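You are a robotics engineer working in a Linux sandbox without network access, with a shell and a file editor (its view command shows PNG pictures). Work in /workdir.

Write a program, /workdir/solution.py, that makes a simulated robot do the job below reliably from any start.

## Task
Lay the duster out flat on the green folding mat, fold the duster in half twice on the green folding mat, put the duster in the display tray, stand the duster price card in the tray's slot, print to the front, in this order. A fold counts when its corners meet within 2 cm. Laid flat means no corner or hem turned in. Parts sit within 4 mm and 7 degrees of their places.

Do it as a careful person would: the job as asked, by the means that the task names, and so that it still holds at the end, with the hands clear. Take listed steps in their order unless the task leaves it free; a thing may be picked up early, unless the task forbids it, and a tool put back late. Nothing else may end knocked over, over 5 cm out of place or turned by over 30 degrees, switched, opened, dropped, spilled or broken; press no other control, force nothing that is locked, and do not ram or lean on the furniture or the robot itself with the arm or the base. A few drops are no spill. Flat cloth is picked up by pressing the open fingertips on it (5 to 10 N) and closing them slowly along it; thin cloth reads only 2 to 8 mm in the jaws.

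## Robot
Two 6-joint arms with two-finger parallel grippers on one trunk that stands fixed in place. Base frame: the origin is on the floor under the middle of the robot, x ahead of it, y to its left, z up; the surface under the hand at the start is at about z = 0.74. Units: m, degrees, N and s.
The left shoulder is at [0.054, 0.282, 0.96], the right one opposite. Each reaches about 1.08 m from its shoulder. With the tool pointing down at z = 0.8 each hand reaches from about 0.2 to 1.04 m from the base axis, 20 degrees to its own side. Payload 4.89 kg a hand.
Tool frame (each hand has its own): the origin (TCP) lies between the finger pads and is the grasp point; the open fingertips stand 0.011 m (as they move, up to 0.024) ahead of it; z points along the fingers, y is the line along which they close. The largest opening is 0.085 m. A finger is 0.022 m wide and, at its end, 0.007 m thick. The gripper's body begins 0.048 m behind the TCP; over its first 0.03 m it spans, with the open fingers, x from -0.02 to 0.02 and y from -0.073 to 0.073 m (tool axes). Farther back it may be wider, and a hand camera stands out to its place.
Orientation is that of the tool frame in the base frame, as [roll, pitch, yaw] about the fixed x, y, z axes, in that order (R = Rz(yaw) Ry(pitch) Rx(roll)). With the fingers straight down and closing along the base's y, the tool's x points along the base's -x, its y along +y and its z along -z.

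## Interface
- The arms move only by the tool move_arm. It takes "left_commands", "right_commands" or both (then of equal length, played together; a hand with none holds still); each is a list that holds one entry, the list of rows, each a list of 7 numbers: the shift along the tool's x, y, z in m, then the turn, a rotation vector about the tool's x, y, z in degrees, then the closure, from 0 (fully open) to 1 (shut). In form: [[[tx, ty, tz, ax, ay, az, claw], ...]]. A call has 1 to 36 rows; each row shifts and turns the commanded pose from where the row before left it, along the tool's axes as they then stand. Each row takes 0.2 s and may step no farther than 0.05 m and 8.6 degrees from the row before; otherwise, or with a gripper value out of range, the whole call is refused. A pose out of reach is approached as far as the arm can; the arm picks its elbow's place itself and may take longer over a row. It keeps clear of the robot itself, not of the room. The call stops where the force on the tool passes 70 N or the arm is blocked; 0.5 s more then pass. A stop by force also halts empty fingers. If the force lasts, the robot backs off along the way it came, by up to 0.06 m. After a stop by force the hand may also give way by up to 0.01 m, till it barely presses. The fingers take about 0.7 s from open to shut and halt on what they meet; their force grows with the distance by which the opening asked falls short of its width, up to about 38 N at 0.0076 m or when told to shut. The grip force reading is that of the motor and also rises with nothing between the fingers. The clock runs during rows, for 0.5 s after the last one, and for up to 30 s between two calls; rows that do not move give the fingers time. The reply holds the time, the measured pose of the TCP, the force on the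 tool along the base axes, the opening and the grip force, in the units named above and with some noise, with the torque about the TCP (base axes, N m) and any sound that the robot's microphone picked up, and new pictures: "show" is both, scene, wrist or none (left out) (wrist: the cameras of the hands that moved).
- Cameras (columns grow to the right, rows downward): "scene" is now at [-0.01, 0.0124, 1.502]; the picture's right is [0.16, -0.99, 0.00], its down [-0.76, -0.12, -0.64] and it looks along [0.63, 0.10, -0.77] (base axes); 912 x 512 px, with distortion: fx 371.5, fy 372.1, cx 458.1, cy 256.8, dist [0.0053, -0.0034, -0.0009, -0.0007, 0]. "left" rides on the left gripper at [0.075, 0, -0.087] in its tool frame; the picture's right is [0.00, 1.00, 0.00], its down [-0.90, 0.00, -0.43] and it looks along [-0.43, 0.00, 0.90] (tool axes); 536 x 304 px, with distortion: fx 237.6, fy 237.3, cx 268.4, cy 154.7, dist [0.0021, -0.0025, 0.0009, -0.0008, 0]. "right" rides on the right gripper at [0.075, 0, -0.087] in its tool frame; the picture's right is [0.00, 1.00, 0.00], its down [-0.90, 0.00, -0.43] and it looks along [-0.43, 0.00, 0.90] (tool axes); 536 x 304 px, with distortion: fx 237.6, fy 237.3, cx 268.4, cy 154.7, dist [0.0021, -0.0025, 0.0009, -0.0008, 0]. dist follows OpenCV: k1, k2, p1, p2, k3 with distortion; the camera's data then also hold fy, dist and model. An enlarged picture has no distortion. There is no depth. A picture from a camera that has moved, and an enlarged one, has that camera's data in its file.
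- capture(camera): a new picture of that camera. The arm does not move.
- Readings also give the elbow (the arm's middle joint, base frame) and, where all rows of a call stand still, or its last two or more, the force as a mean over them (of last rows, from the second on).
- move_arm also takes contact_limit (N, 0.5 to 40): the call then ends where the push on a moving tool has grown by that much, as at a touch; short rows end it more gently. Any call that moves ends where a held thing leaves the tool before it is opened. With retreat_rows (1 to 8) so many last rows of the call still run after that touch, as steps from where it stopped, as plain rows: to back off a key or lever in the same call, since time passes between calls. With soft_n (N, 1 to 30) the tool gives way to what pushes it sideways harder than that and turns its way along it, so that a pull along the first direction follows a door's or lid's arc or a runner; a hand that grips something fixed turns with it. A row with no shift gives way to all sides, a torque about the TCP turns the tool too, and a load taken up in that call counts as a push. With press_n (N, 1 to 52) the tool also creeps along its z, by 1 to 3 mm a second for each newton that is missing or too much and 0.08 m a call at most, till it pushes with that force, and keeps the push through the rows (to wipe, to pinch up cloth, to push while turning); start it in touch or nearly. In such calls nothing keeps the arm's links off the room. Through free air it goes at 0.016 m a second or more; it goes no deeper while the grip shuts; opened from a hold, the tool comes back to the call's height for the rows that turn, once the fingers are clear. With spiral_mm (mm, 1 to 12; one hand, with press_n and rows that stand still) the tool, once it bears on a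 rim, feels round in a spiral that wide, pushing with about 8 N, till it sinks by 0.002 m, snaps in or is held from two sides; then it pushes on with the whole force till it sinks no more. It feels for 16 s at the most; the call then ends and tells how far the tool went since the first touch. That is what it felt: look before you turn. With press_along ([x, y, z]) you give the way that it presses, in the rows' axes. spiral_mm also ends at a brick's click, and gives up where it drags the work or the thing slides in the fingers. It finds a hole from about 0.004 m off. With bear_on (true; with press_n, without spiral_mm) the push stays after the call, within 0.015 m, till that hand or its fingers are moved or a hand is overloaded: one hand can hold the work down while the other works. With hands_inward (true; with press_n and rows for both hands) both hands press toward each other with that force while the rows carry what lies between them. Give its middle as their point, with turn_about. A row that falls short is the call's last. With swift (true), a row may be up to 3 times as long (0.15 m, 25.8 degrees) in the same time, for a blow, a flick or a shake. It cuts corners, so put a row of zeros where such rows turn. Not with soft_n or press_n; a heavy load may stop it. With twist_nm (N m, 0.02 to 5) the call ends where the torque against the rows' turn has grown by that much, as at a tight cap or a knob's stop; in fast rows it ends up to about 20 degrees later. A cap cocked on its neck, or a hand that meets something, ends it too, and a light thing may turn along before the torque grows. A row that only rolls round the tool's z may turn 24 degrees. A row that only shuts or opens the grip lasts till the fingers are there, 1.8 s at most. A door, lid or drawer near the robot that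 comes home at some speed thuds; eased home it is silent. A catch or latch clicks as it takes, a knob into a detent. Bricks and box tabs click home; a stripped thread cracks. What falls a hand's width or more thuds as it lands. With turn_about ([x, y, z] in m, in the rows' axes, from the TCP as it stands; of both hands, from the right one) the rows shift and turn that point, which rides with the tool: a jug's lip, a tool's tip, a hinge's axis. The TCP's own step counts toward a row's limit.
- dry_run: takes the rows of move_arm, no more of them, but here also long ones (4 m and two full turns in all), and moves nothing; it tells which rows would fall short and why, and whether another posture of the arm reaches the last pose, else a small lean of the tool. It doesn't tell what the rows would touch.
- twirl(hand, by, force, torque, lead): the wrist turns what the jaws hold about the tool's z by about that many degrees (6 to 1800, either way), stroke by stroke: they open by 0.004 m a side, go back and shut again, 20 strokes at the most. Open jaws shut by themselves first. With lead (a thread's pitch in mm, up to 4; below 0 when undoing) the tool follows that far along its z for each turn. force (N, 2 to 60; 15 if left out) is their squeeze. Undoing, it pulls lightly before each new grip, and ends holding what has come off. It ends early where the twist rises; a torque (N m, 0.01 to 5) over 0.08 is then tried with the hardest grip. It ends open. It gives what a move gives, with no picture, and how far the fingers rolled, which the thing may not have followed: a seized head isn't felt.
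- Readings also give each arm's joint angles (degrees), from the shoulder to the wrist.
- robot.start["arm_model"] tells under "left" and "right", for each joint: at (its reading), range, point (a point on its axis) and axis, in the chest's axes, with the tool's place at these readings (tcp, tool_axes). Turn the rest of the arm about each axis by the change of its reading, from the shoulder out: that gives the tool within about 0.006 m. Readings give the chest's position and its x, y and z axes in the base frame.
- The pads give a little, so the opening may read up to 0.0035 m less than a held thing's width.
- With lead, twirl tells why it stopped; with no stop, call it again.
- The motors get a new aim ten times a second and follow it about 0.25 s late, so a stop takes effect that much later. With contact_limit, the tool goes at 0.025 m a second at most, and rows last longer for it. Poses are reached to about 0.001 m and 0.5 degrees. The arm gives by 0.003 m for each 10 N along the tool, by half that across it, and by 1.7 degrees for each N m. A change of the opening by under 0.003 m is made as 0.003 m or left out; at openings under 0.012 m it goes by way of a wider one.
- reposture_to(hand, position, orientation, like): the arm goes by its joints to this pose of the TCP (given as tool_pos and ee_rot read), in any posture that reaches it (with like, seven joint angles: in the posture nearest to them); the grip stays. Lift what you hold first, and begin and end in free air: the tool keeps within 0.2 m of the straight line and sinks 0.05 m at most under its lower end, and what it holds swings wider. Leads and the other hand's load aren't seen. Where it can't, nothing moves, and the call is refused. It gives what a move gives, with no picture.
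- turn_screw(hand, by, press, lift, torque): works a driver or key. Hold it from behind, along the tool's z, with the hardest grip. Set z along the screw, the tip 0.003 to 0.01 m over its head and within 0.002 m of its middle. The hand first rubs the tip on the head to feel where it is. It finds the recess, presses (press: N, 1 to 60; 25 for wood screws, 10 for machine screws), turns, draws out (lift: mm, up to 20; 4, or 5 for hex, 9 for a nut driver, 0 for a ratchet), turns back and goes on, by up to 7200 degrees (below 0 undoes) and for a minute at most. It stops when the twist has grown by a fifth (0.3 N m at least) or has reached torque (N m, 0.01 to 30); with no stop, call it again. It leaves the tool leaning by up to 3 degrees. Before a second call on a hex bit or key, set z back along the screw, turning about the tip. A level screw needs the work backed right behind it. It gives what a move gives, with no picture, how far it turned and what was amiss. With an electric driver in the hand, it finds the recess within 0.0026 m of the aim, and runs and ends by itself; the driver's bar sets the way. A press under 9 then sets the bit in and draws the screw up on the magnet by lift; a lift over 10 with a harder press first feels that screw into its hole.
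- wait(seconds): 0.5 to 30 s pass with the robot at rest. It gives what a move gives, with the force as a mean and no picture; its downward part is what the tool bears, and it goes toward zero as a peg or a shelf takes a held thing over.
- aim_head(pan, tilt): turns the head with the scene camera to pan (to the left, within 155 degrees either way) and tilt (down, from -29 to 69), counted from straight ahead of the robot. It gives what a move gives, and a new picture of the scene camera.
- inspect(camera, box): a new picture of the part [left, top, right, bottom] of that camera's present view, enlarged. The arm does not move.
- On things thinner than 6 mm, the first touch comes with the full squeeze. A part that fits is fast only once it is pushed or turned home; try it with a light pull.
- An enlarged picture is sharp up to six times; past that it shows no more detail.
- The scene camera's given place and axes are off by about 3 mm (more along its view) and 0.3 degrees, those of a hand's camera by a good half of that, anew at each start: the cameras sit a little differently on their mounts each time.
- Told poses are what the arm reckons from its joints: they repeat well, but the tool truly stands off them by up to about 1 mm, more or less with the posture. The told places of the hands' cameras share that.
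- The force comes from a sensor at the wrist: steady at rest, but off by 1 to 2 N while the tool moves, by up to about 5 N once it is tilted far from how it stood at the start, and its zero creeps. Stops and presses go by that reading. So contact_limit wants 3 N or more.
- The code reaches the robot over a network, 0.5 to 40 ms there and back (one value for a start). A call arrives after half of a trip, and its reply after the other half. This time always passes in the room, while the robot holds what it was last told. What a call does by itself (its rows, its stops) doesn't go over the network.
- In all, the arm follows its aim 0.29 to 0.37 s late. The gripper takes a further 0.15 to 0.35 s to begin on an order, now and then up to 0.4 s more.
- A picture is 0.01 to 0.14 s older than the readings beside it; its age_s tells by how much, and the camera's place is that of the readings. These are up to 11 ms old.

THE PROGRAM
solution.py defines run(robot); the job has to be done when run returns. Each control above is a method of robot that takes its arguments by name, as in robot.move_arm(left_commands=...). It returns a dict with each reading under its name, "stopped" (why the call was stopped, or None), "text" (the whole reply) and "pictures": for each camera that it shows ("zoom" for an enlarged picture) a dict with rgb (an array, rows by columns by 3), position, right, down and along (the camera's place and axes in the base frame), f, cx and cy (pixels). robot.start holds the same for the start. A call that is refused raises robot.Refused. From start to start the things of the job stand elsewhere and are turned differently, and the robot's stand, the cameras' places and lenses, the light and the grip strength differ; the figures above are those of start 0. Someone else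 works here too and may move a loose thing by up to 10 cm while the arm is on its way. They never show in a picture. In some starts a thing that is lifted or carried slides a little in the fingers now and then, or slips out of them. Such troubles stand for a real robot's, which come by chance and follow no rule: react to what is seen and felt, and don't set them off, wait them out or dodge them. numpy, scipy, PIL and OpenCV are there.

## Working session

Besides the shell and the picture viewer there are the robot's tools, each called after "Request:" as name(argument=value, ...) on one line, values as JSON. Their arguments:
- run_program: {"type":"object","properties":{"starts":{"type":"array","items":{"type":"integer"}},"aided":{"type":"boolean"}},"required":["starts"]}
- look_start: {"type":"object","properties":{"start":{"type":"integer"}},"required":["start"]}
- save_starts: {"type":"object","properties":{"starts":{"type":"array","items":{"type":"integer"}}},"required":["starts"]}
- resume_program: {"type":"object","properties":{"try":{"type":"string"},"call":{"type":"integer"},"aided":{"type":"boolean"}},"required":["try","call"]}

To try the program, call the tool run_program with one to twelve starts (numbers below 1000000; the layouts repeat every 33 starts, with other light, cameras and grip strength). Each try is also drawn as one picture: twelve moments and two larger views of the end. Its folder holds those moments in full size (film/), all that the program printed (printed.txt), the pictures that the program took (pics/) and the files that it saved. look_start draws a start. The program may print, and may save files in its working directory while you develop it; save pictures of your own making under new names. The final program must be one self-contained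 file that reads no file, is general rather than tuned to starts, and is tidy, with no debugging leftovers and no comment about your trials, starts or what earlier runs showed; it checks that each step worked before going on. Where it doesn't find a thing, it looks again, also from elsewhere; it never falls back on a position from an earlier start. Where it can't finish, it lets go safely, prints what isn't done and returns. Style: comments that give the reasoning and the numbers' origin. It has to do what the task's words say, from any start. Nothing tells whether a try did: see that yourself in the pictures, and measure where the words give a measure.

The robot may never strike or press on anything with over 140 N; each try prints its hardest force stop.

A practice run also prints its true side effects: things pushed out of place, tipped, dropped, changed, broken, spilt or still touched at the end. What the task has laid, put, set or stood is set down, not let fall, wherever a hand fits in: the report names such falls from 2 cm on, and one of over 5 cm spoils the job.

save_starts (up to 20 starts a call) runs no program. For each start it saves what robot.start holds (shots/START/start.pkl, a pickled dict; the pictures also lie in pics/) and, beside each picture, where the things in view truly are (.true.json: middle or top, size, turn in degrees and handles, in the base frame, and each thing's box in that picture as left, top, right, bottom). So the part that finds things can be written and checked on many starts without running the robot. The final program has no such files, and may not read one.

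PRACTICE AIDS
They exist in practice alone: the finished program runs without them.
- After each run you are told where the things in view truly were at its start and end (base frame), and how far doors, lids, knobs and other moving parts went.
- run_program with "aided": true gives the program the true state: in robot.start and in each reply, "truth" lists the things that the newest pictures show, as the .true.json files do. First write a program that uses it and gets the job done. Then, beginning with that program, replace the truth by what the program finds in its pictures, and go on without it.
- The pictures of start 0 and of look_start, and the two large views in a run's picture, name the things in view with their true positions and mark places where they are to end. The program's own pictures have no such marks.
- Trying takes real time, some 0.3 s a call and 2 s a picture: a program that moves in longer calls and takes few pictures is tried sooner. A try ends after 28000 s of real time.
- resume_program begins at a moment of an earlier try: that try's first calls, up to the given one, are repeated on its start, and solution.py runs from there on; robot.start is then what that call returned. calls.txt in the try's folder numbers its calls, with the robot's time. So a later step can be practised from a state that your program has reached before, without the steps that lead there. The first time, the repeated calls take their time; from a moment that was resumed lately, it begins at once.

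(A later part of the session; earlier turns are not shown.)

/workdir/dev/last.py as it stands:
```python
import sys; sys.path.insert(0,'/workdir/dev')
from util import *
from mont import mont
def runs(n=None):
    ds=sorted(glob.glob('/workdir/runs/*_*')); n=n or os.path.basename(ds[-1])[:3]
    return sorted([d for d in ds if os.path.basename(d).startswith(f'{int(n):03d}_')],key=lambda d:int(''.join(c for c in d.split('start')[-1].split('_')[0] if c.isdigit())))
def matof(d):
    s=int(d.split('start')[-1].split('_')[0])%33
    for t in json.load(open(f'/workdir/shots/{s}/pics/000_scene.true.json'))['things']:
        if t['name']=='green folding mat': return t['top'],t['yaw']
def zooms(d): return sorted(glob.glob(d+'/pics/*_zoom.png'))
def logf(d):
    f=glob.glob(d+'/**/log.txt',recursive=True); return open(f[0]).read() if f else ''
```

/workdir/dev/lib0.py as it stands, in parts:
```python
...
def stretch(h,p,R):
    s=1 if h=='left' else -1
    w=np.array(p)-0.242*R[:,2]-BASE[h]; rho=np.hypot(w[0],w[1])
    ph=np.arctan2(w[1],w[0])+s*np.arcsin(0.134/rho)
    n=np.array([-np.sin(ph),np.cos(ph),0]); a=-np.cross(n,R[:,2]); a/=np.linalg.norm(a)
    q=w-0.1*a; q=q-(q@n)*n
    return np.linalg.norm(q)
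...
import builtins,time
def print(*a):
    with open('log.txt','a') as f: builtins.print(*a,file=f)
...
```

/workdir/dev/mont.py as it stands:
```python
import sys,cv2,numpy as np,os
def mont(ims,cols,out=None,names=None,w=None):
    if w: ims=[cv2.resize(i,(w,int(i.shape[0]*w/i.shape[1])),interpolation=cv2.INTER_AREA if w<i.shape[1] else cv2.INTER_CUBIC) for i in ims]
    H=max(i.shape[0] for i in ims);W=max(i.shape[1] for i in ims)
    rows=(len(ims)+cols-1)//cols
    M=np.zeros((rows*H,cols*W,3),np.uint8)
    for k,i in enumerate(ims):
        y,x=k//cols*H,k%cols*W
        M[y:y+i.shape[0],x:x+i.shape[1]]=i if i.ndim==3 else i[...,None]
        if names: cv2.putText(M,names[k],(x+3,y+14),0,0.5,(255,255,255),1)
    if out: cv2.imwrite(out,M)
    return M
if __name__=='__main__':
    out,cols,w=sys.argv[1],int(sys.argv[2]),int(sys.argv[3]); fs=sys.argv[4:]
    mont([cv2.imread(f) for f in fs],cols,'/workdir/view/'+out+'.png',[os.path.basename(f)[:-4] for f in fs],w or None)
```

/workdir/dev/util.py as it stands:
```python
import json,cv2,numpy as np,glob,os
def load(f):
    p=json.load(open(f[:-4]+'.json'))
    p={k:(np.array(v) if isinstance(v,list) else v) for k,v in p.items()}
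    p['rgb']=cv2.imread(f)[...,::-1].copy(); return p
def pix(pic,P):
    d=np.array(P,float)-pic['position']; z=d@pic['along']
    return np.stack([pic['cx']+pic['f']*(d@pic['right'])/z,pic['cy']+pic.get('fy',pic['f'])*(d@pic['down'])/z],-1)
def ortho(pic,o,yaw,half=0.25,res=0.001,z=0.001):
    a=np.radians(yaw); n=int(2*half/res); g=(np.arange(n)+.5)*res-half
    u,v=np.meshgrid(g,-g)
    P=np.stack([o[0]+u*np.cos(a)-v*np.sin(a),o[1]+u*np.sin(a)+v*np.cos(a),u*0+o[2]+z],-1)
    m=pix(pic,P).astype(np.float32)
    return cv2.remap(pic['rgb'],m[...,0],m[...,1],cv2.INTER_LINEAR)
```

```bash
cd /workdir && cat > dev/s3.py <<'EOF'
from last import *
# usage: s3.py cols idx...   (prints logs, ortho montage of chosen zooms)
ims=[];nm=[]
cols=int(sys.argv[1]); idx=[int(x) for x in sys.argv[2:]]
for k,d in enumerate(runs()):
    L=logf(d).splitlines()
    print('\n'.join(l[:150] for l in L if not l.startswith(('  taut','grab','wipe','('))))
    z=zooms(d)
    for i in idx: ims.append(ortho(load(z[i]),*matof(d),half=0.21,res=0.0015)[...,::-1] if -len(z)<=i<len(z) else np.zeros((10,10,3),np.uint8)); nm.append(str(k))
mont(ims,cols,'/workdir/view/a.png',nm)
EOF
python3 dev/s3.py 6 2 3 6
```

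```text
0 hd 0.15 air d1 0.018 d2 0.018 tilt 10
 open 0.93 top 0.019 [-0.153 -0.143  0.004] [ 0.163 -0.163  0.001] [0.177 0.148 0.015] [-0.122  0.139  0.001] [0.283 0.317 0.312 0.299]
 open 0.95 top 0.02 [-0.146 -0.126  0.005] [ 0.165 -0.145  0.001] [0.185 0.172 0.001] [-0.104  0.166  0.001] [0.295 0.311 0.317 0.289]
take 0 [0.0015, 0.002]
hang open 0.66 top 0.166 [-0.121  0.11   0.146] [0.161 0.11  0.146] [ 0.188 -0.068  0.001] [-0.122 -0.068  0.001] [0.229 0.281 0.231 0.31 ]
tips [array([ 0.003,  0.004, -0.023]), array([-0.004,  0.005, -0.024])]
landed (3.5017230944878075, np.float64(0.2891419374632466)) [0.0015, 0.002]
fold1 open 0.5 top 0.022 [-0.103 -0.074  0.007] [ 0.175 -0.052  0.003] [ 0.188 -0.068  0.001] [-0.124 -0.062  0.001] [0.026 0.279 0.02  0.313]
gaps [ 0.022 -0.012  0.006] [-0.013  0.016  0.002]
hull [ 0.188 -0.068  0.001] [0.189 0.086 0.001] [-0.124  0.076  0.001] [-0.124 -0.062  0.001]
take 0 [0.0028, 0.0024]
SHORT drape left [-0.064 -0.064  0.053] t: 106.5 left_tool_pos: [0.6795, 0.274, 0.9653] left_ee_rot: [179.9, 10.0, 179.6] left_contact_force: [1.4, -3
SHORT drape right [-0.074 -0.074  0.061] t: 106.5 left_tool_pos: [0.6795, 0.274, 0.9653] left_ee_rot: [179.9, 10.0, 179.6] left_contact_force: [1.4, -
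hang open 0.18 top 0.227 [ 0.062 -0.13   0.014] [ 0.018 -0.115  0.208] [ 0.033 -0.129  0.211] [ 0.117 -0.098  0.003] [0.064 0.199 0.02  0.226]
tips [array([-0.002,  0.002, -0.015]), array([ 0.012, -0.012, -0.012])]
SHORT land left [0.043 0.057 0.18 ] t: 107.3 left_tool_pos: [0.6891, 0.2801, 0.955] left_ee_rot: [179.9, 10.0, 179.6] left_contact_force: [1.1, -3.8, 
SHORT land right [0.023 0.042 0.195] t: 107.3 left_tool_pos: [0.6891, 0.2801, 0.955] left_ee_rot: [179.9, 10.0, 179.6] left_contact_force: [1.1, -3.8,
landed (3.8217604746477782, np.float64(0.12326256528240842)) [0.0028, 0.0024]
fold2 open 0.3 top 0.048 [ 0.057 -0.133  0.001] [ 0.01  -0.098  0.003] [ 0.057 -0.074  0.009] [ 0.114 -0.1    0.003] [0.066 0.059 0.053 0.062]
spread 0.10396634070698071
t 113.8 real 482.59693789482117
1 hd 0.11 press d1 0.018 d2 0.018 tilt 10
 open 0.94 top 0.02 [-0.154 -0.143  0.003] [ 0.162 -0.168  0.001] [0.177 0.144 0.014] [-0.127  0.144  0.001] [0.288 0.317 0.312 0.304]
 open 0.96 top 0.019 [-0.149 -0.142  0.004] [ 0.165 -0.16   0.001] [0.18  0.158 0.002] [-0.11   0.153  0.001] [0.298 0.315 0.318 0.29 ]
take 0 [0.002, 0.002]
SHORT drape left [-0.013  0.013  0.013] t: 74.0 left_tool_pos: [0.9472, 0.2124, 0.8852] left_ee_rot: [179.7, 0.0, 90.0] left_contact_force: [-0.8, -0.
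hang open 0.66 top 0.14 [-0.117  0.124  0.14 ] [0.165 0.133 0.106] [ 0.185 -0.057  0.001] [-0.131 -0.046  0.001] [0.22  0.285 0.218 0.316]
tips [array([ 0.008,  0.008, -0.003]), array([ 0.001, -0.001, -0.025])]
landed (4.082384410546798, np.float64(0.2946807255318881)) [0.002, 0.002]
fold1 open 0.5 top 0.023 [-0.098 -0.04   0.023] [ 0.176 -0.049  0.004] [ 0.185 -0.057  0.001] [-0.127 -0.05   0.001] [0.037 0.275 0.012 0.312]
gaps [0.028 0.01  0.022] [-0.009  0.008  0.003]
hull [ 0.185 -0.057  0.001] [0.187 0.099 0.001] [-0.127  0.088  0.001] [-0.127 -0.05   0.001]
take 0 [0.0024, 0.002]
SHORT drape left [-0.086 -0.085  0.095] t: 107.9 left_tool_pos: [0.6744, 0.2774, 0.9673] left_ee_rot: [-179.6, 10.3, -179.9] left_contact_force: [7.8,
SHORT drape right [-0.096 -0.096  0.103] t: 107.9 left_tool_pos: [0.6744, 0.2774, 0.9673] left_ee_rot: [-179.6, 10.3, -179.9] left_contact_force: [7.8
hang open 0.26 top 0.224 [ 0.086 -0.148  0.001] [ 0.024 -0.126  0.203] [ 0.032 -0.132  0.216] [ 0.173 -0.124  0.002] [0.09  0.213 0.016 0.256]
tips [array([ 0.003, -0.004, -0.022]), array([ 0.01 , -0.01 , -0.009])]
SHORT land left [0.076 0.072 0.179] t: 108.9 left_tool_pos: [0.6787, 0.2826, 0.9543] left_ee_rot: [-179.5, 10.3, -179.9] left_contact_force: [8.8, -11
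SHORT land right [0.063 0.06  0.192] t: 108.9 left_tool_pos: [0.6787, 0.2826, 0.9543] left_ee_rot: [-179.5, 10.3, -179.9] left_contact_force: [8.8, -1
landed (14.078026866372326, np.float64(0.13545541701977082)) [0.0024, 0.002]
fold2 open 0.34 top 0.03 [ 0.086 -0.149  0.001] [ 0.011 -0.132  0.01 ] [ 0.038 -0.136  0.02 ] [ 0.168 -0.106  0.002] [0.093 0.077 0.03  0.135]
spread 0.16004061984383844
t 117.5 real 471.86754298210144
2 hd 0.15 air d1 0.014 d2 0.018 tilt 10
 open 0.91 top 0.021 [-0.153 -0.143  0.004] [ 0.163 -0.164  0.001] [0.183 0.139 0.021] [-0.122  0.137  0.001] [0.282 0.316 0.305 0.305]
 open 0.91 top 0.02 [-0.143 -0.136  0.004] [ 0.172 -0.142  0.001] [0.188 0.163 0.009] [-0.118  0.139  0.001] [0.276 0.315 0.305 0.307]
take 0 [0.0021, 0.0021]
hang open 0.72 top 0.161 [-0.136  0.101  0.158] [0.173 0.106 0.137] [ 0.166 -0.103  0.001] [-0.148 -0.086  0.005] [0.242 0.31  0.249 0.315]
tips [array([-0.003, -0.004, -0.012]), array([-0.002,  0.002, -0.032])]
landed (0.4453299774388242, np.float64(0.2960164522454791)) [0.0021, 0.0021]
fold1 open 0.52 top 0.023 [-0.141 -0.081  0.02 ] [ 0.158 -0.089  0.006] [ 0.166 -0.103  0.001] [-0.148 -0.086  0.005] [0.018 0.3   0.016 0.315]
gaps [0.008 0.005 0.015] [-0.008  0.013  0.005]
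hull [0.173 0.052 0.001] [-0.144  0.071  0.001] [-0.148 -0.086  0.005] [ 0.166 -0.103  0.001]
take 0 [0.0023, 0.0023]
SHORT drape left [-0.065 -0.064  0.054] t: 116.5 left_tool_pos: [0.6741, 0.2776, 0.9663] left_ee_rot: [-179.6, 9.9, 179.8] left_contact_force: [4.5, -
SHORT drape right [-0.074 -0.075  0.062] t: 116.5 left_tool_pos: [0.6741, 0.2776, 0.9663] left_ee_rot: [-179.6, 9.9, 179.8] left_contact_force: [4.5, 
hang open 0.22 top 0.226 [ 0.086 -0.081  0.001] [ 0.019 -0.121  0.215] [ 0.028 -0.13   0.215] [ 0.136 -0.082  0.001] [0.05  0.228 0.013 0.244]
tips [array([-0.002,  0.002, -0.009]), array([ 0.007, -0.007, -0.009])]
SHORT land left [0.031 0.093 0.18 ] t: 117.5 left_tool_pos: [0.685, 0.2789, 0.9554] left_ee_rot: [-179.8, 9.8, -180.0] left_contact_force: [2.7, -5.7,
SHORT land right [0.015 0.082 0.193] t: 117.5 left_tool_pos: [0.685, 0.2789, 0.9554] left_ee_rot: [-179.8, 9.8, -180.0] left_contact_force: [2.7, -5.7
landed (6.181524704824246, np.float64(0.1348429456812628)) [0.0023, 0.0023]
fold2 open 0.31 top 0.059 [ 0.086 -0.08   0.001] [-0.001 -0.1    0.002] [ 0.054 -0.117  0.001] [ 0.134 -0.069  0.001] [0.05  0.089 0.057 0.094]
spread 0.13844132331063583
t 124.0 real 486.09780716896057
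3 hd 0.11 air d1 0.014 d2 0.018 tilt 18
 open 0.99 top 0.017 [-0.155 -0.144  0.004] [ 0.162 -0.169  0.001] [0.178 0.144 0.012] [-0.127  0.132  0.001] [0.276 0.318 0.314 0.306]
 open 1.0 top 0.006 [-0.154 -0.136  0.005] [ 0.159 -0.153  0.001] [0.179 0.161 0.005] [-0.121  0.156  0.001] [0.294 0.314 0.315 0.3  ]
take 0 [0.0021, 0.0013]
STOP stopped in row 3 (right hand): the held thing left the tool; the commanded pose 
SHORT drape left [-0.019  0.018  0.019] t: 89.2 left_tool_pos: [0.9486, 0.2254, 0.8915] left_ee_rot: [179.7, 0.1, 89.9] left_contact_force: [-0.4, 0.1
SHORT drape right [-0.012  0.012  0.013] t: 89.2 left_tool_pos: [0.9486, 0.2254, 0.8915] left_ee_rot: [179.7, 0.1, 89.9] left_contact_force: [-0.4, 0.
hang open 0.25 top 0.139 [-0.14   0.105  0.137] [-0.114 -0.112  0.026] [-0.035 -0.156  0.017] [-0.122 -0.047  0.001] [0.205 0.245 0.09  0.14 ]
tips [array([-0.004, -0.004, -0.012]), array([-0.291, -0.231, -0.117])]
SHORT land left [ 0.106 -0.095  0.119] t: 91.6 left_tool_pos: [0.9352, 0.2175, 0.8905] left_ee_rot: [179.7, 0.0, 89.9] left_contact_force: [0.2, 0.6, 
SHORT land right [ 0.07  -0.199  0.117] t: 91.6 left_tool_pos: [0.9352, 0.2175, 0.8905] left_ee_rot: [179.7, 0.0, 89.9] left_contact_force: [0.2, 0.6,
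landed (-0.36140900458766834, np.float64(0.17720919840685473)) [0.0021, 0.0]
fold1 open 0.27 top 0.062 [-0.135  0.176  0.019] [-0.112 -0.111  0.027] [-0.035 -0.153  0.016] [-0.122 -0.045  0.001] [0.222 0.288 0.088 0.139]
gaps [-0.013  0.221  0.018] [-0.077  0.042  0.011]
hull [-0.112  0.17   0.003] [-0.135  0.176  0.019] [-0.158 -0.147  0.012] [-0.048 -0.168  0.016]
SHORT down left [-0.035  0.026  0.106] t: 100.8 left_tool_pos: [0.7119, 0.3787, 0.8701] left_ee_rot: [179.9, 14.8, -174.1] left_contact_force: [0.2, 0
SHORT down right [-0.101 -0.108  0.108] t: 100.8 left_tool_pos: [0.7119, 0.3787, 0.8701] left_ee_rot: [179.9, 14.8, -174.1] left_contact_force: [0.2, 
take 0 [0.0, 0.0]
SHORT down left [-0.019  0.015  0.059] t: 109.1 left_tool_pos: [0.7311, 0.3679, 0.8201] left_ee_rot: [179.8, 15.7, -173.6] left_contact_force: [0.5, 0
SHORT down right [-0.099 -0.1    0.069] t: 109.1 left_tool_pos: [0.7311, 0.3679, 0.8201] left_ee_rot: [179.8, 15.7, -173.6] left_contact_force: [0.5, 
take 1 [0.0021, 0.0]
SHORT down right [-0.099 -0.092  0.025] t: 126.2 left_tool_pos: [0.747, 0.3644, 0.7721] left_ee_rot: [179.8, 15.6, -173.6] left_contact_force: [0.3, 0
take 2 [0.0021, 0.0]
SHORT up left [ 0.237  0.173 -0.309] t: 133.0 left_tool_pos: [0.7375, 0.3717, 0.7934] left_ee_rot: [179.7, 16.2, -174.8] left_contact_force: [0.5, 0.3
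SHORT up right [ 0.182  0.091 -0.334] t: 133.0 left_tool_pos: [0.7375, 0.3717, 0.7934] left_ee_rot: [179.7, 16.2, -174.8] left_contact_force: [0.5, 0.
SHORT drape left [-0.085 -0.083  0.094] t: 141.7 left_tool_pos: [0.607, 0.3482, 0.9657] left_ee_rot: [-180.0, 18.0, 180.0] left_contact_force: [0.2, -
SHORT drape right [-0.092 -0.092  0.098] t: 141.7 left_tool_pos: [0.607, 0.3482, 0.9657] left_ee_rot: [-180.0, 18.0, 180.0] left_contact_force: [0.2, 
hang open 0.15 top 0.238 [ 0.141 -0.134  0.028] [ 0.004 -0.255  0.02 ] [ 0.058 -0.216  0.155] [-0.002 -0.172  0.034] [0.148 0.183 0.15  0.142]
tips [array([-0.015, -0.035, -0.204]), array([ 0.039,  0.004, -0.069])]
SHORT land left [-0.011  0.085  0.182] t: 142.6 left_tool_pos: [0.6226, 0.3498, 0.9568] left_ee_rot: [179.9, 18.0, 179.9] left_contact_force: [0.3, 0.
SHORT land right [-0.032  0.075  0.194] t: 142.6 left_tool_pos: [0.6226, 0.3498, 0.9568] left_ee_rot: [179.9, 18.0, 179.9] left_contact_force: [0.3, 0
landed (0.6180354578410161, np.float64(0.32135696662745616)) [0.0021, 0.0]
fold2 open 0.35 top -0.677 [-0.051 -0.341 -0.741] [-0.004 -0.078 -0.74 ] [ 0.005 -0.295 -0.739] [ 0.021 -0.361 -0.729] [0.076 0.267 0.217 0.068]
spread 0.28343253165436033
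t 149.8 real 542.3406376838684
4 hd 0.15 press d1 0.018 d2 0.018 tilt 18
 open 0.95 top 0.017 [-0.146 -0.144  0.004] [ 0.17  -0.157  0.001] [0.177 0.153 0.014] [-0.119  0.132  0.001] [0.276 0.316 0.311 0.297]
 open 0.99 top 0.016 [-0.147 -0.136  0.005] [ 0.165 -0.149  0.001] [0.177 0.168 0.003] [-0.114  0.158  0.001] [0.295 0.312 0.317 0.292]
take 0 [0.0023, 0.0016]
hang open 0.64 top 0.166 [-0.129  0.101  0.164] [0.165 0.105 0.147] [ 0.163 -0.094  0.001] [-0.129 -0.023  0.016] [0.193 0.295 0.247 0.301]
tips [array([-0.004, -0.004, -0.007]), array([-0.   , -0.001, -0.024])]
SHORT land left [ 0.092 -0.087  0.131] t: 76.6 left_tool_pos: [0.9433, 0.2115, 0.9023] left_ee_rot: [179.6, 0.0, 90.0] left_contact_force: [-0.7, -0.8
SHORT land right [ 0.108 -0.113  0.126] t: 76.6 left_tool_pos: [0.9433, 0.2115, 0.9023] left_ee_rot: [179.6, 0.0, 90.0] left_contact_force: [-0.7, -0.
landed (0.5967106715903243, np.float64(0.28257413186631225)) [0.0023, 0.0016]
fold1 open 0.68 top 0.035 [-0.139  0.144  0.001] [0.152 0.093 0.022] [ 0.164 -0.092  0.001] [-0.129 -0.023  0.016] [0.168 0.296 0.186 0.301]
gaps [-0.01   0.167 -0.015] [-0.012  0.185  0.021]
hull [0.161 0.129 0.017] [-0.139  0.144  0.001] [-0.122 -0.037  0.005] [ 0.164 -0.092  0.001]
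take 0 [0.0023, 0.0032]
SHORT drape left [-0.05  -0.049  0.04 ] t: 114.1 left_tool_pos: [0.691, 0.2904, 0.9522] left_ee_rot: [-179.7, 18.3, -179.8] left_contact_force: [-1.6,
SHORT drape right [-0.053 -0.052  0.043] t: 114.1 left_tool_pos: [0.691, 0.2904, 0.9522] left_ee_rot: [-179.7, 18.3, -179.8] left_contact_force: [-1.6
hang open 0.21 top 0.224 [ 0.05  -0.062  0.001] [-0.014 -0.016  0.206] [ 0.009 -0.176  0.126] [ 0.101 -0.118  0.023] [0.079 0.22  0.181 0.15 ]
tips [array([-0.015,  0.104, -0.004]), array([ 0.009, -0.056, -0.084])]
SHORT land left [0.031 0.078 0.167] t: 115.0 left_tool_pos: [0.7049, 0.2943, 0.9417] left_ee_rot: [-179.7, 18.3, -179.8] left_contact_force: [-1.9, -0
SHORT land right [0.015 0.073 0.178] t: 115.0 left_tool_pos: [0.7049, 0.2943, 0.9417] left_ee_rot: [-179.7, 18.3, -179.8] left_contact_force: [-1.9, -
landed (-0.2736614456432738, np.float64(0.12343719050594115)) [0.002, 0.0032]
fold2 open 0.26 top 0.053 [ 0.049 -0.062  0.002] [ 0.023 -0.078  0.029] [-0.019 -0.149  0.001] [ 0.098 -0.115  0.025] [0.075 0.041 0.087 0.124]
spread 0.12405240827972672
t 123.8 real 518.7958872318268
5 hd 0.11 air d1 0.018 d2 0.018 tilt 18
 open 0.92 top 0.021 [-0.153 -0.144  0.004] [ 0.162 -0.166  0.001] [0.175 0.144 0.011] [-0.125  0.145  0.001] [0.29  0.316 0.311 0.301]
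 open 0.98 top 0.019 [-0.148 -0.144  0.004] [ 0.167 -0.153  0.001] [0.178 0.163 0.004] [-0.117  0.168  0.001] [0.313 0.315 0.316 0.295]
take 0 [0.0021, 0.0018]
SHORT drape left [-0.015  0.017  0.017] t: 76.6 left_tool_pos: [0.9475, 0.2189, 0.8887] left_ee_rot: [179.8, 0.1, 90.0] left_contact_force: [-1.7, -1.
SHORT drape right [-0.012  0.012  0.014] t: 76.6 left_tool_pos: [0.9475, 0.2189, 0.8887] left_ee_rot: [179.8, 0.1, 90.0] left_contact_force: [-1.7, -1
hang open 0.71 top 0.141 [-0.134  0.109  0.131] [0.17  0.117 0.121] [ 0.17  -0.093  0.001] [-0.143 -0.058  0.001] [0.212 0.304 0.242 0.315]
tips [array([-0.004, -0.003, -0.016]), array([ 0.001, -0.001, -0.023])]
landed (1.6807199188267143, np.float64(0.29735174457197994)) [0.0021, 0.0018]
fold1 open 0.49 top 0.028 [-0.142 -0.056  0.012] [ 0.161 -0.089  0.004] [ 0.17  -0.093  0.001] [-0.144 -0.057  0.001] [0.011 0.305 0.01  0.315]
gaps [0.001 0.001 0.011] [-0.008  0.004  0.003]
hull [0.175 0.064 0.001] [-0.122  0.095  0.013] [-0.144 -0.057  0.001] [ 0.17  -0.093  0.001]
STOP stopped in row 1 (left hand): the held thing left the tool; the commanded pose i
STOP stopped in row 1 (right hand): the held thing left the tool; the commanded pose 
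take 0 [0.0, 0.0]
STOP stopped in row 1 (left hand): the held thing left the tool; the commanded pose i
take 1 [0.0, 0.0024]
take 2 [0.0028, 0.0024]
SHORT drape left [-0.071 -0.071  0.081] t: 127.3 left_tool_pos: [0.6915, 0.2907, 0.953] left_ee_rot: [-179.8, 18.2, -179.9] left_contact_force: [3.3, 
SHORT drape right [-0.074 -0.076  0.084] t: 127.3 left_tool_pos: [0.6915, 0.2907, 0.953] left_ee_rot: [-179.8, 18.2, -179.9] left_contact_force: [3.3,
hang open 0.19 top 0.215 [ 0.088 -0.074  0.001] [ 0.001 -0.119  0.185] [ 0.007 -0.126  0.184] [ 0.111 -0.087  0.001] [0.027 0.208 0.009 0.214]
tips [array([ 0.002,  0.001, -0.026]), array([ 0.007, -0.006, -0.027])]
SHORT land left [0.04  0.098 0.167] t: 128.3 left_tool_pos: [0.703, 0.2908, 0.9423] left_ee_rot: [-179.9, 18.0, -179.8] left_contact_force: [1.6, -2.0
SHORT land right [0.029 0.092 0.174] t: 128.3 left_tool_pos: [0.703, 0.2908, 0.9423] left_ee_rot: [-179.9, 18.0, -179.8] left_contact_force: [1.6, -2.
landed (2.9882909802953006, np.float64(0.12805647191766614)) [0.0028, 0.0024]
fold2 open 0.26 top 0.043 [ 0.085 -0.074  0.001] [ 0.005 -0.071  0.001] [ 0.03  -0.042  0.006] [ 0.105 -0.079  0.001] [0.021 0.08  0.038 0.084]
spread 0.10000499987500622
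t 134.2 real 547.9858305454254
6 hd 0.15 air d1 0.014 d2 0.026 tilt 10
 open 0.96 top 0.018 [-0.153 -0.143  0.004] [ 0.163 -0.166  0.001] [0.172 0.151 0.009] [-0.13   0.154  0.001] [0.298 0.317 0.317 0.302]
 open 1.0 top 0.015 [-0.154 -0.134  0.005] [ 0.158 -0.151  0.001] [0.173 0.166 0.005] [-0.137  0.181  0.001] [0.316 0.313 0.318 0.311]
take 0 [0.002, 0.0017]
STOP stopped in row 3 (right hand): the held thing left the tool; the commanded pose 
hang open 0.38 top 0.162 [-0.14   0.099  0.155] [-0.074 -0.057  0.003] [-0.158 -0.205  0.006] [-0.158 -0.04   0.006] [0.204 0.227 0.171 0.165]
tips [array([-0.005, -0.005, -0.015]), array([-0.25 , -0.162, -0.166])]
SHORT land left [ 0.088 -0.101  0.132] t: 88.9 left_tool_pos: [0.9483, 0.2311, 0.9033] left_ee_rot: [179.5, 0.3, 90.0] left_contact_force: [0.3, 0.5, 
SHORT land right [ 0.016 -0.323  0.132] t: 88.9 left_tool_pos: [0.9483, 0.2311, 0.9033] left_ee_rot: [179.5, 0.3, 90.0] left_contact_force: [0.3, 0.5,
landed (0.20057629310238592, np.float64(0.19733139638689026)) [0.002, 0.0]
fold1 open 0.43 top 0.04 [-0.15   0.192  0.023] [-0.073 -0.056  0.002] [-0.158 -0.205  0.007] [-0.16  -0.04   0.001] [0.233 0.261 0.172 0.166]
gaps [0.01  0.232 0.022] [ 0.086  0.149 -0.005]
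hull [-0.103  0.158  0.023] [-0.15   0.192  0.023] [-0.203 -0.177  0.023] [-0.158 -0.205  0.007]
SHORT down left [-0.042  0.022  0.106] t: 98.7 left_tool_pos: [0.746, 0.4007, 0.8692] left_ee_rot: [-180.0, 8.1, 178.0] left_contact_force: [-1.0, 0.5
SHORT down right [-0.104 -0.119  0.11 ] t: 98.7 left_tool_pos: [0.746, 0.4007, 0.8692] left_ee_rot: [-180.0, 8.1, 178.0] left_contact_force: [-1.0, 0.
take 0 [0.0, 0.0]
SHORT down left [-0.023  0.012  0.055] t: 107.2 left_tool_pos: [0.7676, 0.3909, 0.8151] left_ee_rot: [179.9, 8.7, 178.0] left_contact_force: [-0.6, 0.
SHORT down right [-0.1   -0.114  0.078] t: 107.2 left_tool_pos: [0.7676, 0.3909, 0.8151] left_ee_rot: [179.9, 8.7, 178.0] left_contact_force: [-0.6, 0
take 1 [0.0, 0.0]
SHORT down left [-0.012  0.007  0.019] t: 116.0 left_tool_pos: [0.7823, 0.3856, 0.7785] left_ee_rot: [179.9, 9.2, 177.9] left_contact_force: [-1.2, 0.
SHORT down right [-0.099 -0.109  0.038] t: 116.0 left_tool_pos: [0.7823, 0.3856, 0.7785] left_ee_rot: [179.9, 9.2, 177.9] left_contact_force: [-1.2, 0
take 2 [0.0036, 0.0]
SHORT up left [ 0.27   0.195 -0.315] t: 124.8 left_tool_pos: [0.7759, 0.3887, 0.7872] left_ee_rot: [179.6, 9.2, 178.2] left_contact_force: [-0.3, 0.4,
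SHORT up right [ 0.178  0.079 -0.334] t: 124.8 left_tool_pos: [0.7759, 0.3887, 0.7872] left_ee_rot: [179.6, 9.2, 178.2] left_contact_force: [-0.3, 0.4
SHORT drape left [-0.077 -0.077  0.068] t: 134.7 left_tool_pos: [0.587, 0.3396, 0.9797] left_ee_rot: [179.9, 9.9, 179.9] left_contact_force: [-1.0, 0.
SHORT drape right [-0.093 -0.091  0.08 ] t: 134.7 left_tool_pos: [0.587, 0.3396, 0.9797] left_ee_rot: [179.9, 9.9, 179.9] left_contact_force: [-1.0, 0
hang open 0.12 top 0.238 [ 0.06  -0.111  0.012] [ 0.034 -0.208  0.122] [ 0.08  -0.245  0.169] [-0.027 -0.242  0.044] [0.16  0.149 0.076 0.164]
tips [array([-0.005,  0.02 , -0.116]), array([ 0.041, -0.017, -0.069])]
SHORT land left [-0.059  0.027  0.198] t: 135.6 left_tool_pos: [0.6009, 0.3456, 0.9726] left_ee_rot: [179.9, 9.9, 179.9] left_contact_force: [-1.2, 0.
SHORT land right [-0.089  0.009  0.215] t: 135.6 left_tool_pos: [0.6009, 0.3456, 0.9726] left_ee_rot: [179.9, 9.9, 179.9] left_contact_force: [-1.2, 0
landed (-1.0687592394473655, np.float64(0.3416531867259546)) [0.0036, 0.0]
fold2 open 0.4 top -0.693 [ 0.004 -0.368 -0.715] [ 0.13  -0.277 -0.741] [-0.007 -0.033 -0.737] [ 0.048 -0.221 -0.727] [0.155 0.158 0.281 0.196]
spread 0.33676252760662073
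t 141.0 real 569.3260190486908
7 hd 0.11 press d1 0.014 d2 0.026 tilt 10
 open 0.93 top 0.022 [-0.15  -0.143  0.004] [ 0.166 -0.163  0.001] [0.177 0.148 0.013] [-0.124  0.141  0.001] [0.285 0.317 0.312 0.302]
 open 0.98 top 0.018 [-0.149 -0.142  0.004] [ 0.165 -0.158  0.001] [0.178 0.158 0.003] [-0.124  0.174  0.001] [0.317 0.314 0.316 0.303]
take 0 [0.0019, 0.0016]
SHORT drape left [-0.017  0.017  0.017] t: 74.1 left_tool_pos: [0.9473, 0.2206, 0.8892] left_ee_rot: [179.9, 0.0, 90.1] left_contact_force: [-1.7, -1.
SHORT drape right [-0.012  0.012  0.013] t: 74.1 left_tool_pos: [0.9473, 0.2206, 0.8892] left_ee_rot: [179.9, 0.0, 90.1] left_contact_force: [-1.7, -1
hang open 0.76 top 0.139 [-0.136  0.106  0.132] [0.173 0.116 0.121] [ 0.163 -0.109  0.001] [-0.144 -0.088  0.007] [0.231 0.309 0.255 0.308]
tips [array([-0.004, -0.005, -0.015]), array([ 0.001, -0.002, -0.022])]
landed (0.3784547206347222, np.float64(0.28776229773894985)) [0.0019, 0.0016]
fold1 open 0.51 top 0.02 [-0.139 -0.085  0.011] [ 0.155 -0.101  0.007] [ 0.163 -0.109  0.001] [-0.144 -0.088  0.007] [0.007 0.294 0.013 0.308]
gaps [0.006 0.003 0.004] [-0.008  0.008  0.006]
hull [0.173 0.047 0.001] [-0.142  0.069  0.001] [-0.144 -0.088  0.007] [ 0.163 -0.109  0.001]
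take 0 [0.0029, 0.0029]
SHORT drape left [-0.085 -0.084  0.095] t: 110.4 left_tool_pos: [0.6792, 0.275, 0.9666] left_ee_rot: [-179.8, 10.4, 179.8] left_contact_force: [4.7, -
SHORT drape right [-0.093 -0.094  0.099] t: 110.4 left_tool_pos: [0.6792, 0.275, 0.9666] left_ee_rot: [-179.8, 10.4, 179.8] left_contact_force: [4.7, 
hang open 0.17 top 0.228 [ 0.045 -0.15   0.001] [ 0.02  -0.117  0.216] [ 0.033 -0.129  0.194] [ 0.088 -0.113  0.001] [0.056 0.219 0.028 0.201]
tips [array([ 0.   , -0.   , -0.009]), array([ 0.013, -0.011, -0.031])]
SHORT land left [0.032 0.032 0.183] t: 111.3 left_tool_pos: [0.6885, 0.2836, 0.9581] left_ee_rot: [-179.6, 10.4, 179.7] left_contact_force: [5.2, -9.7
SHORT land right [0.014 0.016 0.194] t: 111.3 left_tool_pos: [0.6885, 0.2836, 0.9581] left_ee_rot: [-179.6, 10.4, 179.7] left_contact_force: [5.2, -9.
landed (10.88200454244163, np.float64(0.126383424546101)) [0.0029, 0.0029]
fold2 open 0.22 top 0.077 [ 0.044 -0.15   0.001] [ 0.054 -0.118  0.006] [ 0.049 -0.007  0.009] [ 0.087 -0.112  0.001] [0.057 0.034 0.111 0.112]
spread 0.1431712261594487
t 120.1 real 482.82166862487793
```

View /workdir/view/a.png

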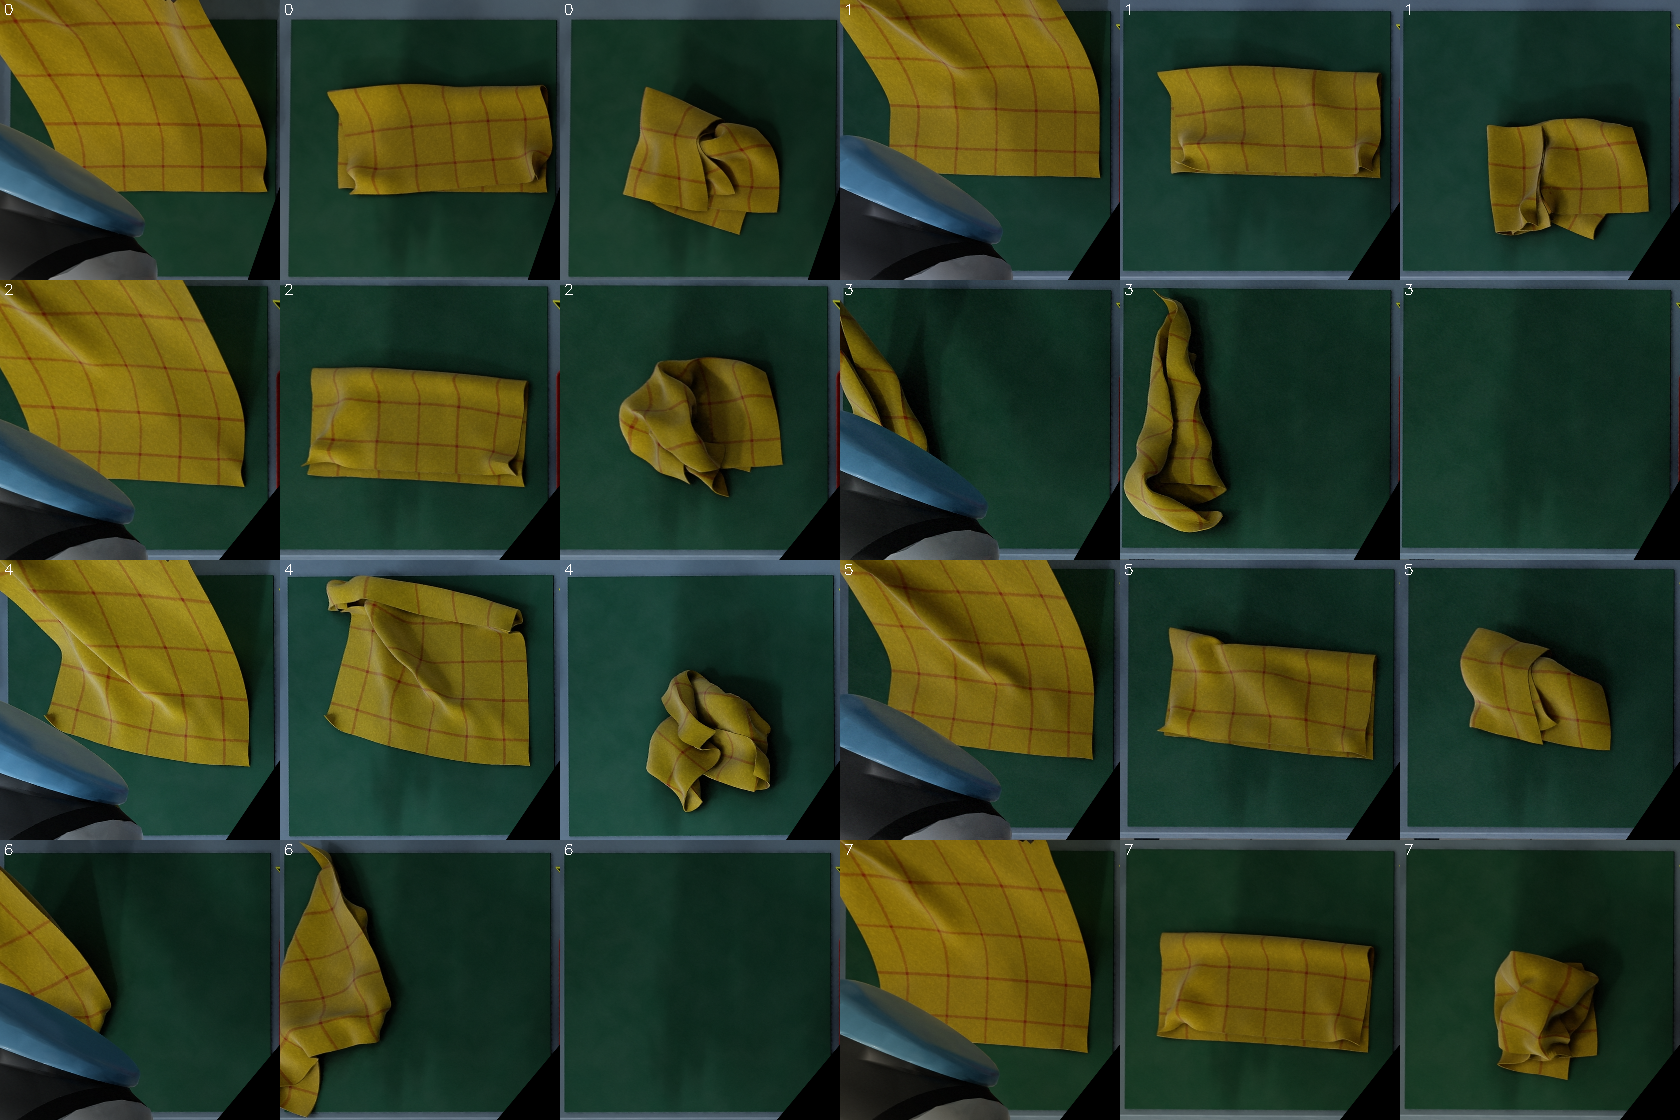

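```bash
cd /workdir && python3 - <<'EOF'
import sys; sys.path.insert(0,'dev')
from last import *
ims=[];nm=[]
for k,d in enumerate(runs()):
    z=zooms(d)
    for i in (0,1): ims.append(ortho(load(z[i]),*matof(d),half=0.21,res=0.0009)[:150,:,::-1]); nm.append(str(k))
mont(ims,4,'view/a.png',nm)
exec(open('dev/lib0.py').read().replace('def print(','def print2('))
for h,p,e in(('left',[0.9433,0.2115,0.9023],[179.6,0,90]),('left',[0.9486,0.2254,0.8915],[179.7,0,90]),('left',[0.9483,0.2311,0.9033],[179.5,.3,90])):
    print(stretch(h,p,Rot.from_euler('xyz',e,degrees=True).as_matrix()))
import pickle
S=pickle.load(open('shots/0/start.pkl','rb'))
print(S['arm_model'])
EOF
grep -n "" runs/015_start165/calls.txt | sed -n 22,30p | cut -c1-600; grep -n "" runs/015_start33/calls.txt | sed -n 36,40p | cut -c1-900
```

```text
0.8168675582007877
0.8170057456170714
0.8169518152030508
{'left': {'at': [2.63, -6.26, 0.0, 105.0, 98.65, 89.98, 2.63], 'range': [[-170.0, 170.0], [-95.0, 112.0], [0.0, 0.0], [2.0, 164.0], [-66.0, 273.0], [-170.0, 170.0], [-175.0, 175.0]], 'point': [[0.06, 0.42, 0.0], [0.0537, 0.2821, 0.0], [0.0537, 0.2821, 0.0], [0.0134, 0.4151, 0.4225], [0.4004, 0.3974, 0.3629], [0.3946, 0.2705, 0.3629], [0.4944, 0.2659, 0.2628]], 'axis': [[0.0, 0.0, -1.0], [0.0458, 0.9989, 0.0], [0.0, 0.0, 0.0], [0.0458, 0.9989, 0.0], [-0.0458, -0.9989, 0.0], [0.9989, -0.0458, -0.0016], [0.0016, 0.0002, 1.0]], 'slides': [False, False, False, False, False, False, False], 'tcp': [0.4941, 0.2659, 0.1207], 'tool_axes': [[-1.0, -0.0001, 0.0016], [-0.0001, 1.0, -0.0002], [-0.0016, -0.0002, -1.0]]}, 'right': {'at': [20.01, 11.86, 0.0, 88.95, 100.8, 89.95, 20.01], 'range': [[-170.0, 170.0], [-95.0, 112.0], [0.0, 0.0], [2.0, 164.0], [-66.0, 273.0], [-170.0, 170.0], [-175.0, 175.0]], 'point': [[0.06,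 -0.42, 0.0], [0.0128, -0.2903, 0.0], [0.0128, -0.2903, 0.0], [0.1397, -0.3835, 0.4159], [0.5015, -0.2518, 0.3424], [0.458, -0.1324, 0.3424], [0.5519, -0.0981, 0.2424]], 'axis': [[0.0, 0.0, 1.0], [-0.3422, 0.9396, 0.0], [0.0, 0.0, 0.0], [-0.3422, 0.9396, 0.0], [0.3422, -0.9396, 0.0], [-0.9396, -0.3422, 0.0001], [-0.0004, 0.0007, -1.0]], 'slides': [False, False, False, False, False, False, False], 'tcp': [0.5519, -0.098, 0.1004], 'tool_axes': [[-1.0, 0.0, 0.0004], [0.0, 1.0, 0.0007], [-0.0004, 0.0007, -1.0]]}}
22:22 68.7 s move_arm
23:23 69.9 s move_arm
24:24 71.2 s move_arm
25:25 75.3 s move_arm
26:26 75.3 s inspect
27:27 76.6 s move_arm
28:28 80.9 s move_arm
29:29 82.5 s move_arm
30:30 85.6 s move_arm
36:36 102.0 s move_arm
37:37 103.2 s move_arm
38:38 106.5 s move_arm
39:39 106.5 s inspect
40:40 107.3 s move_arm
```

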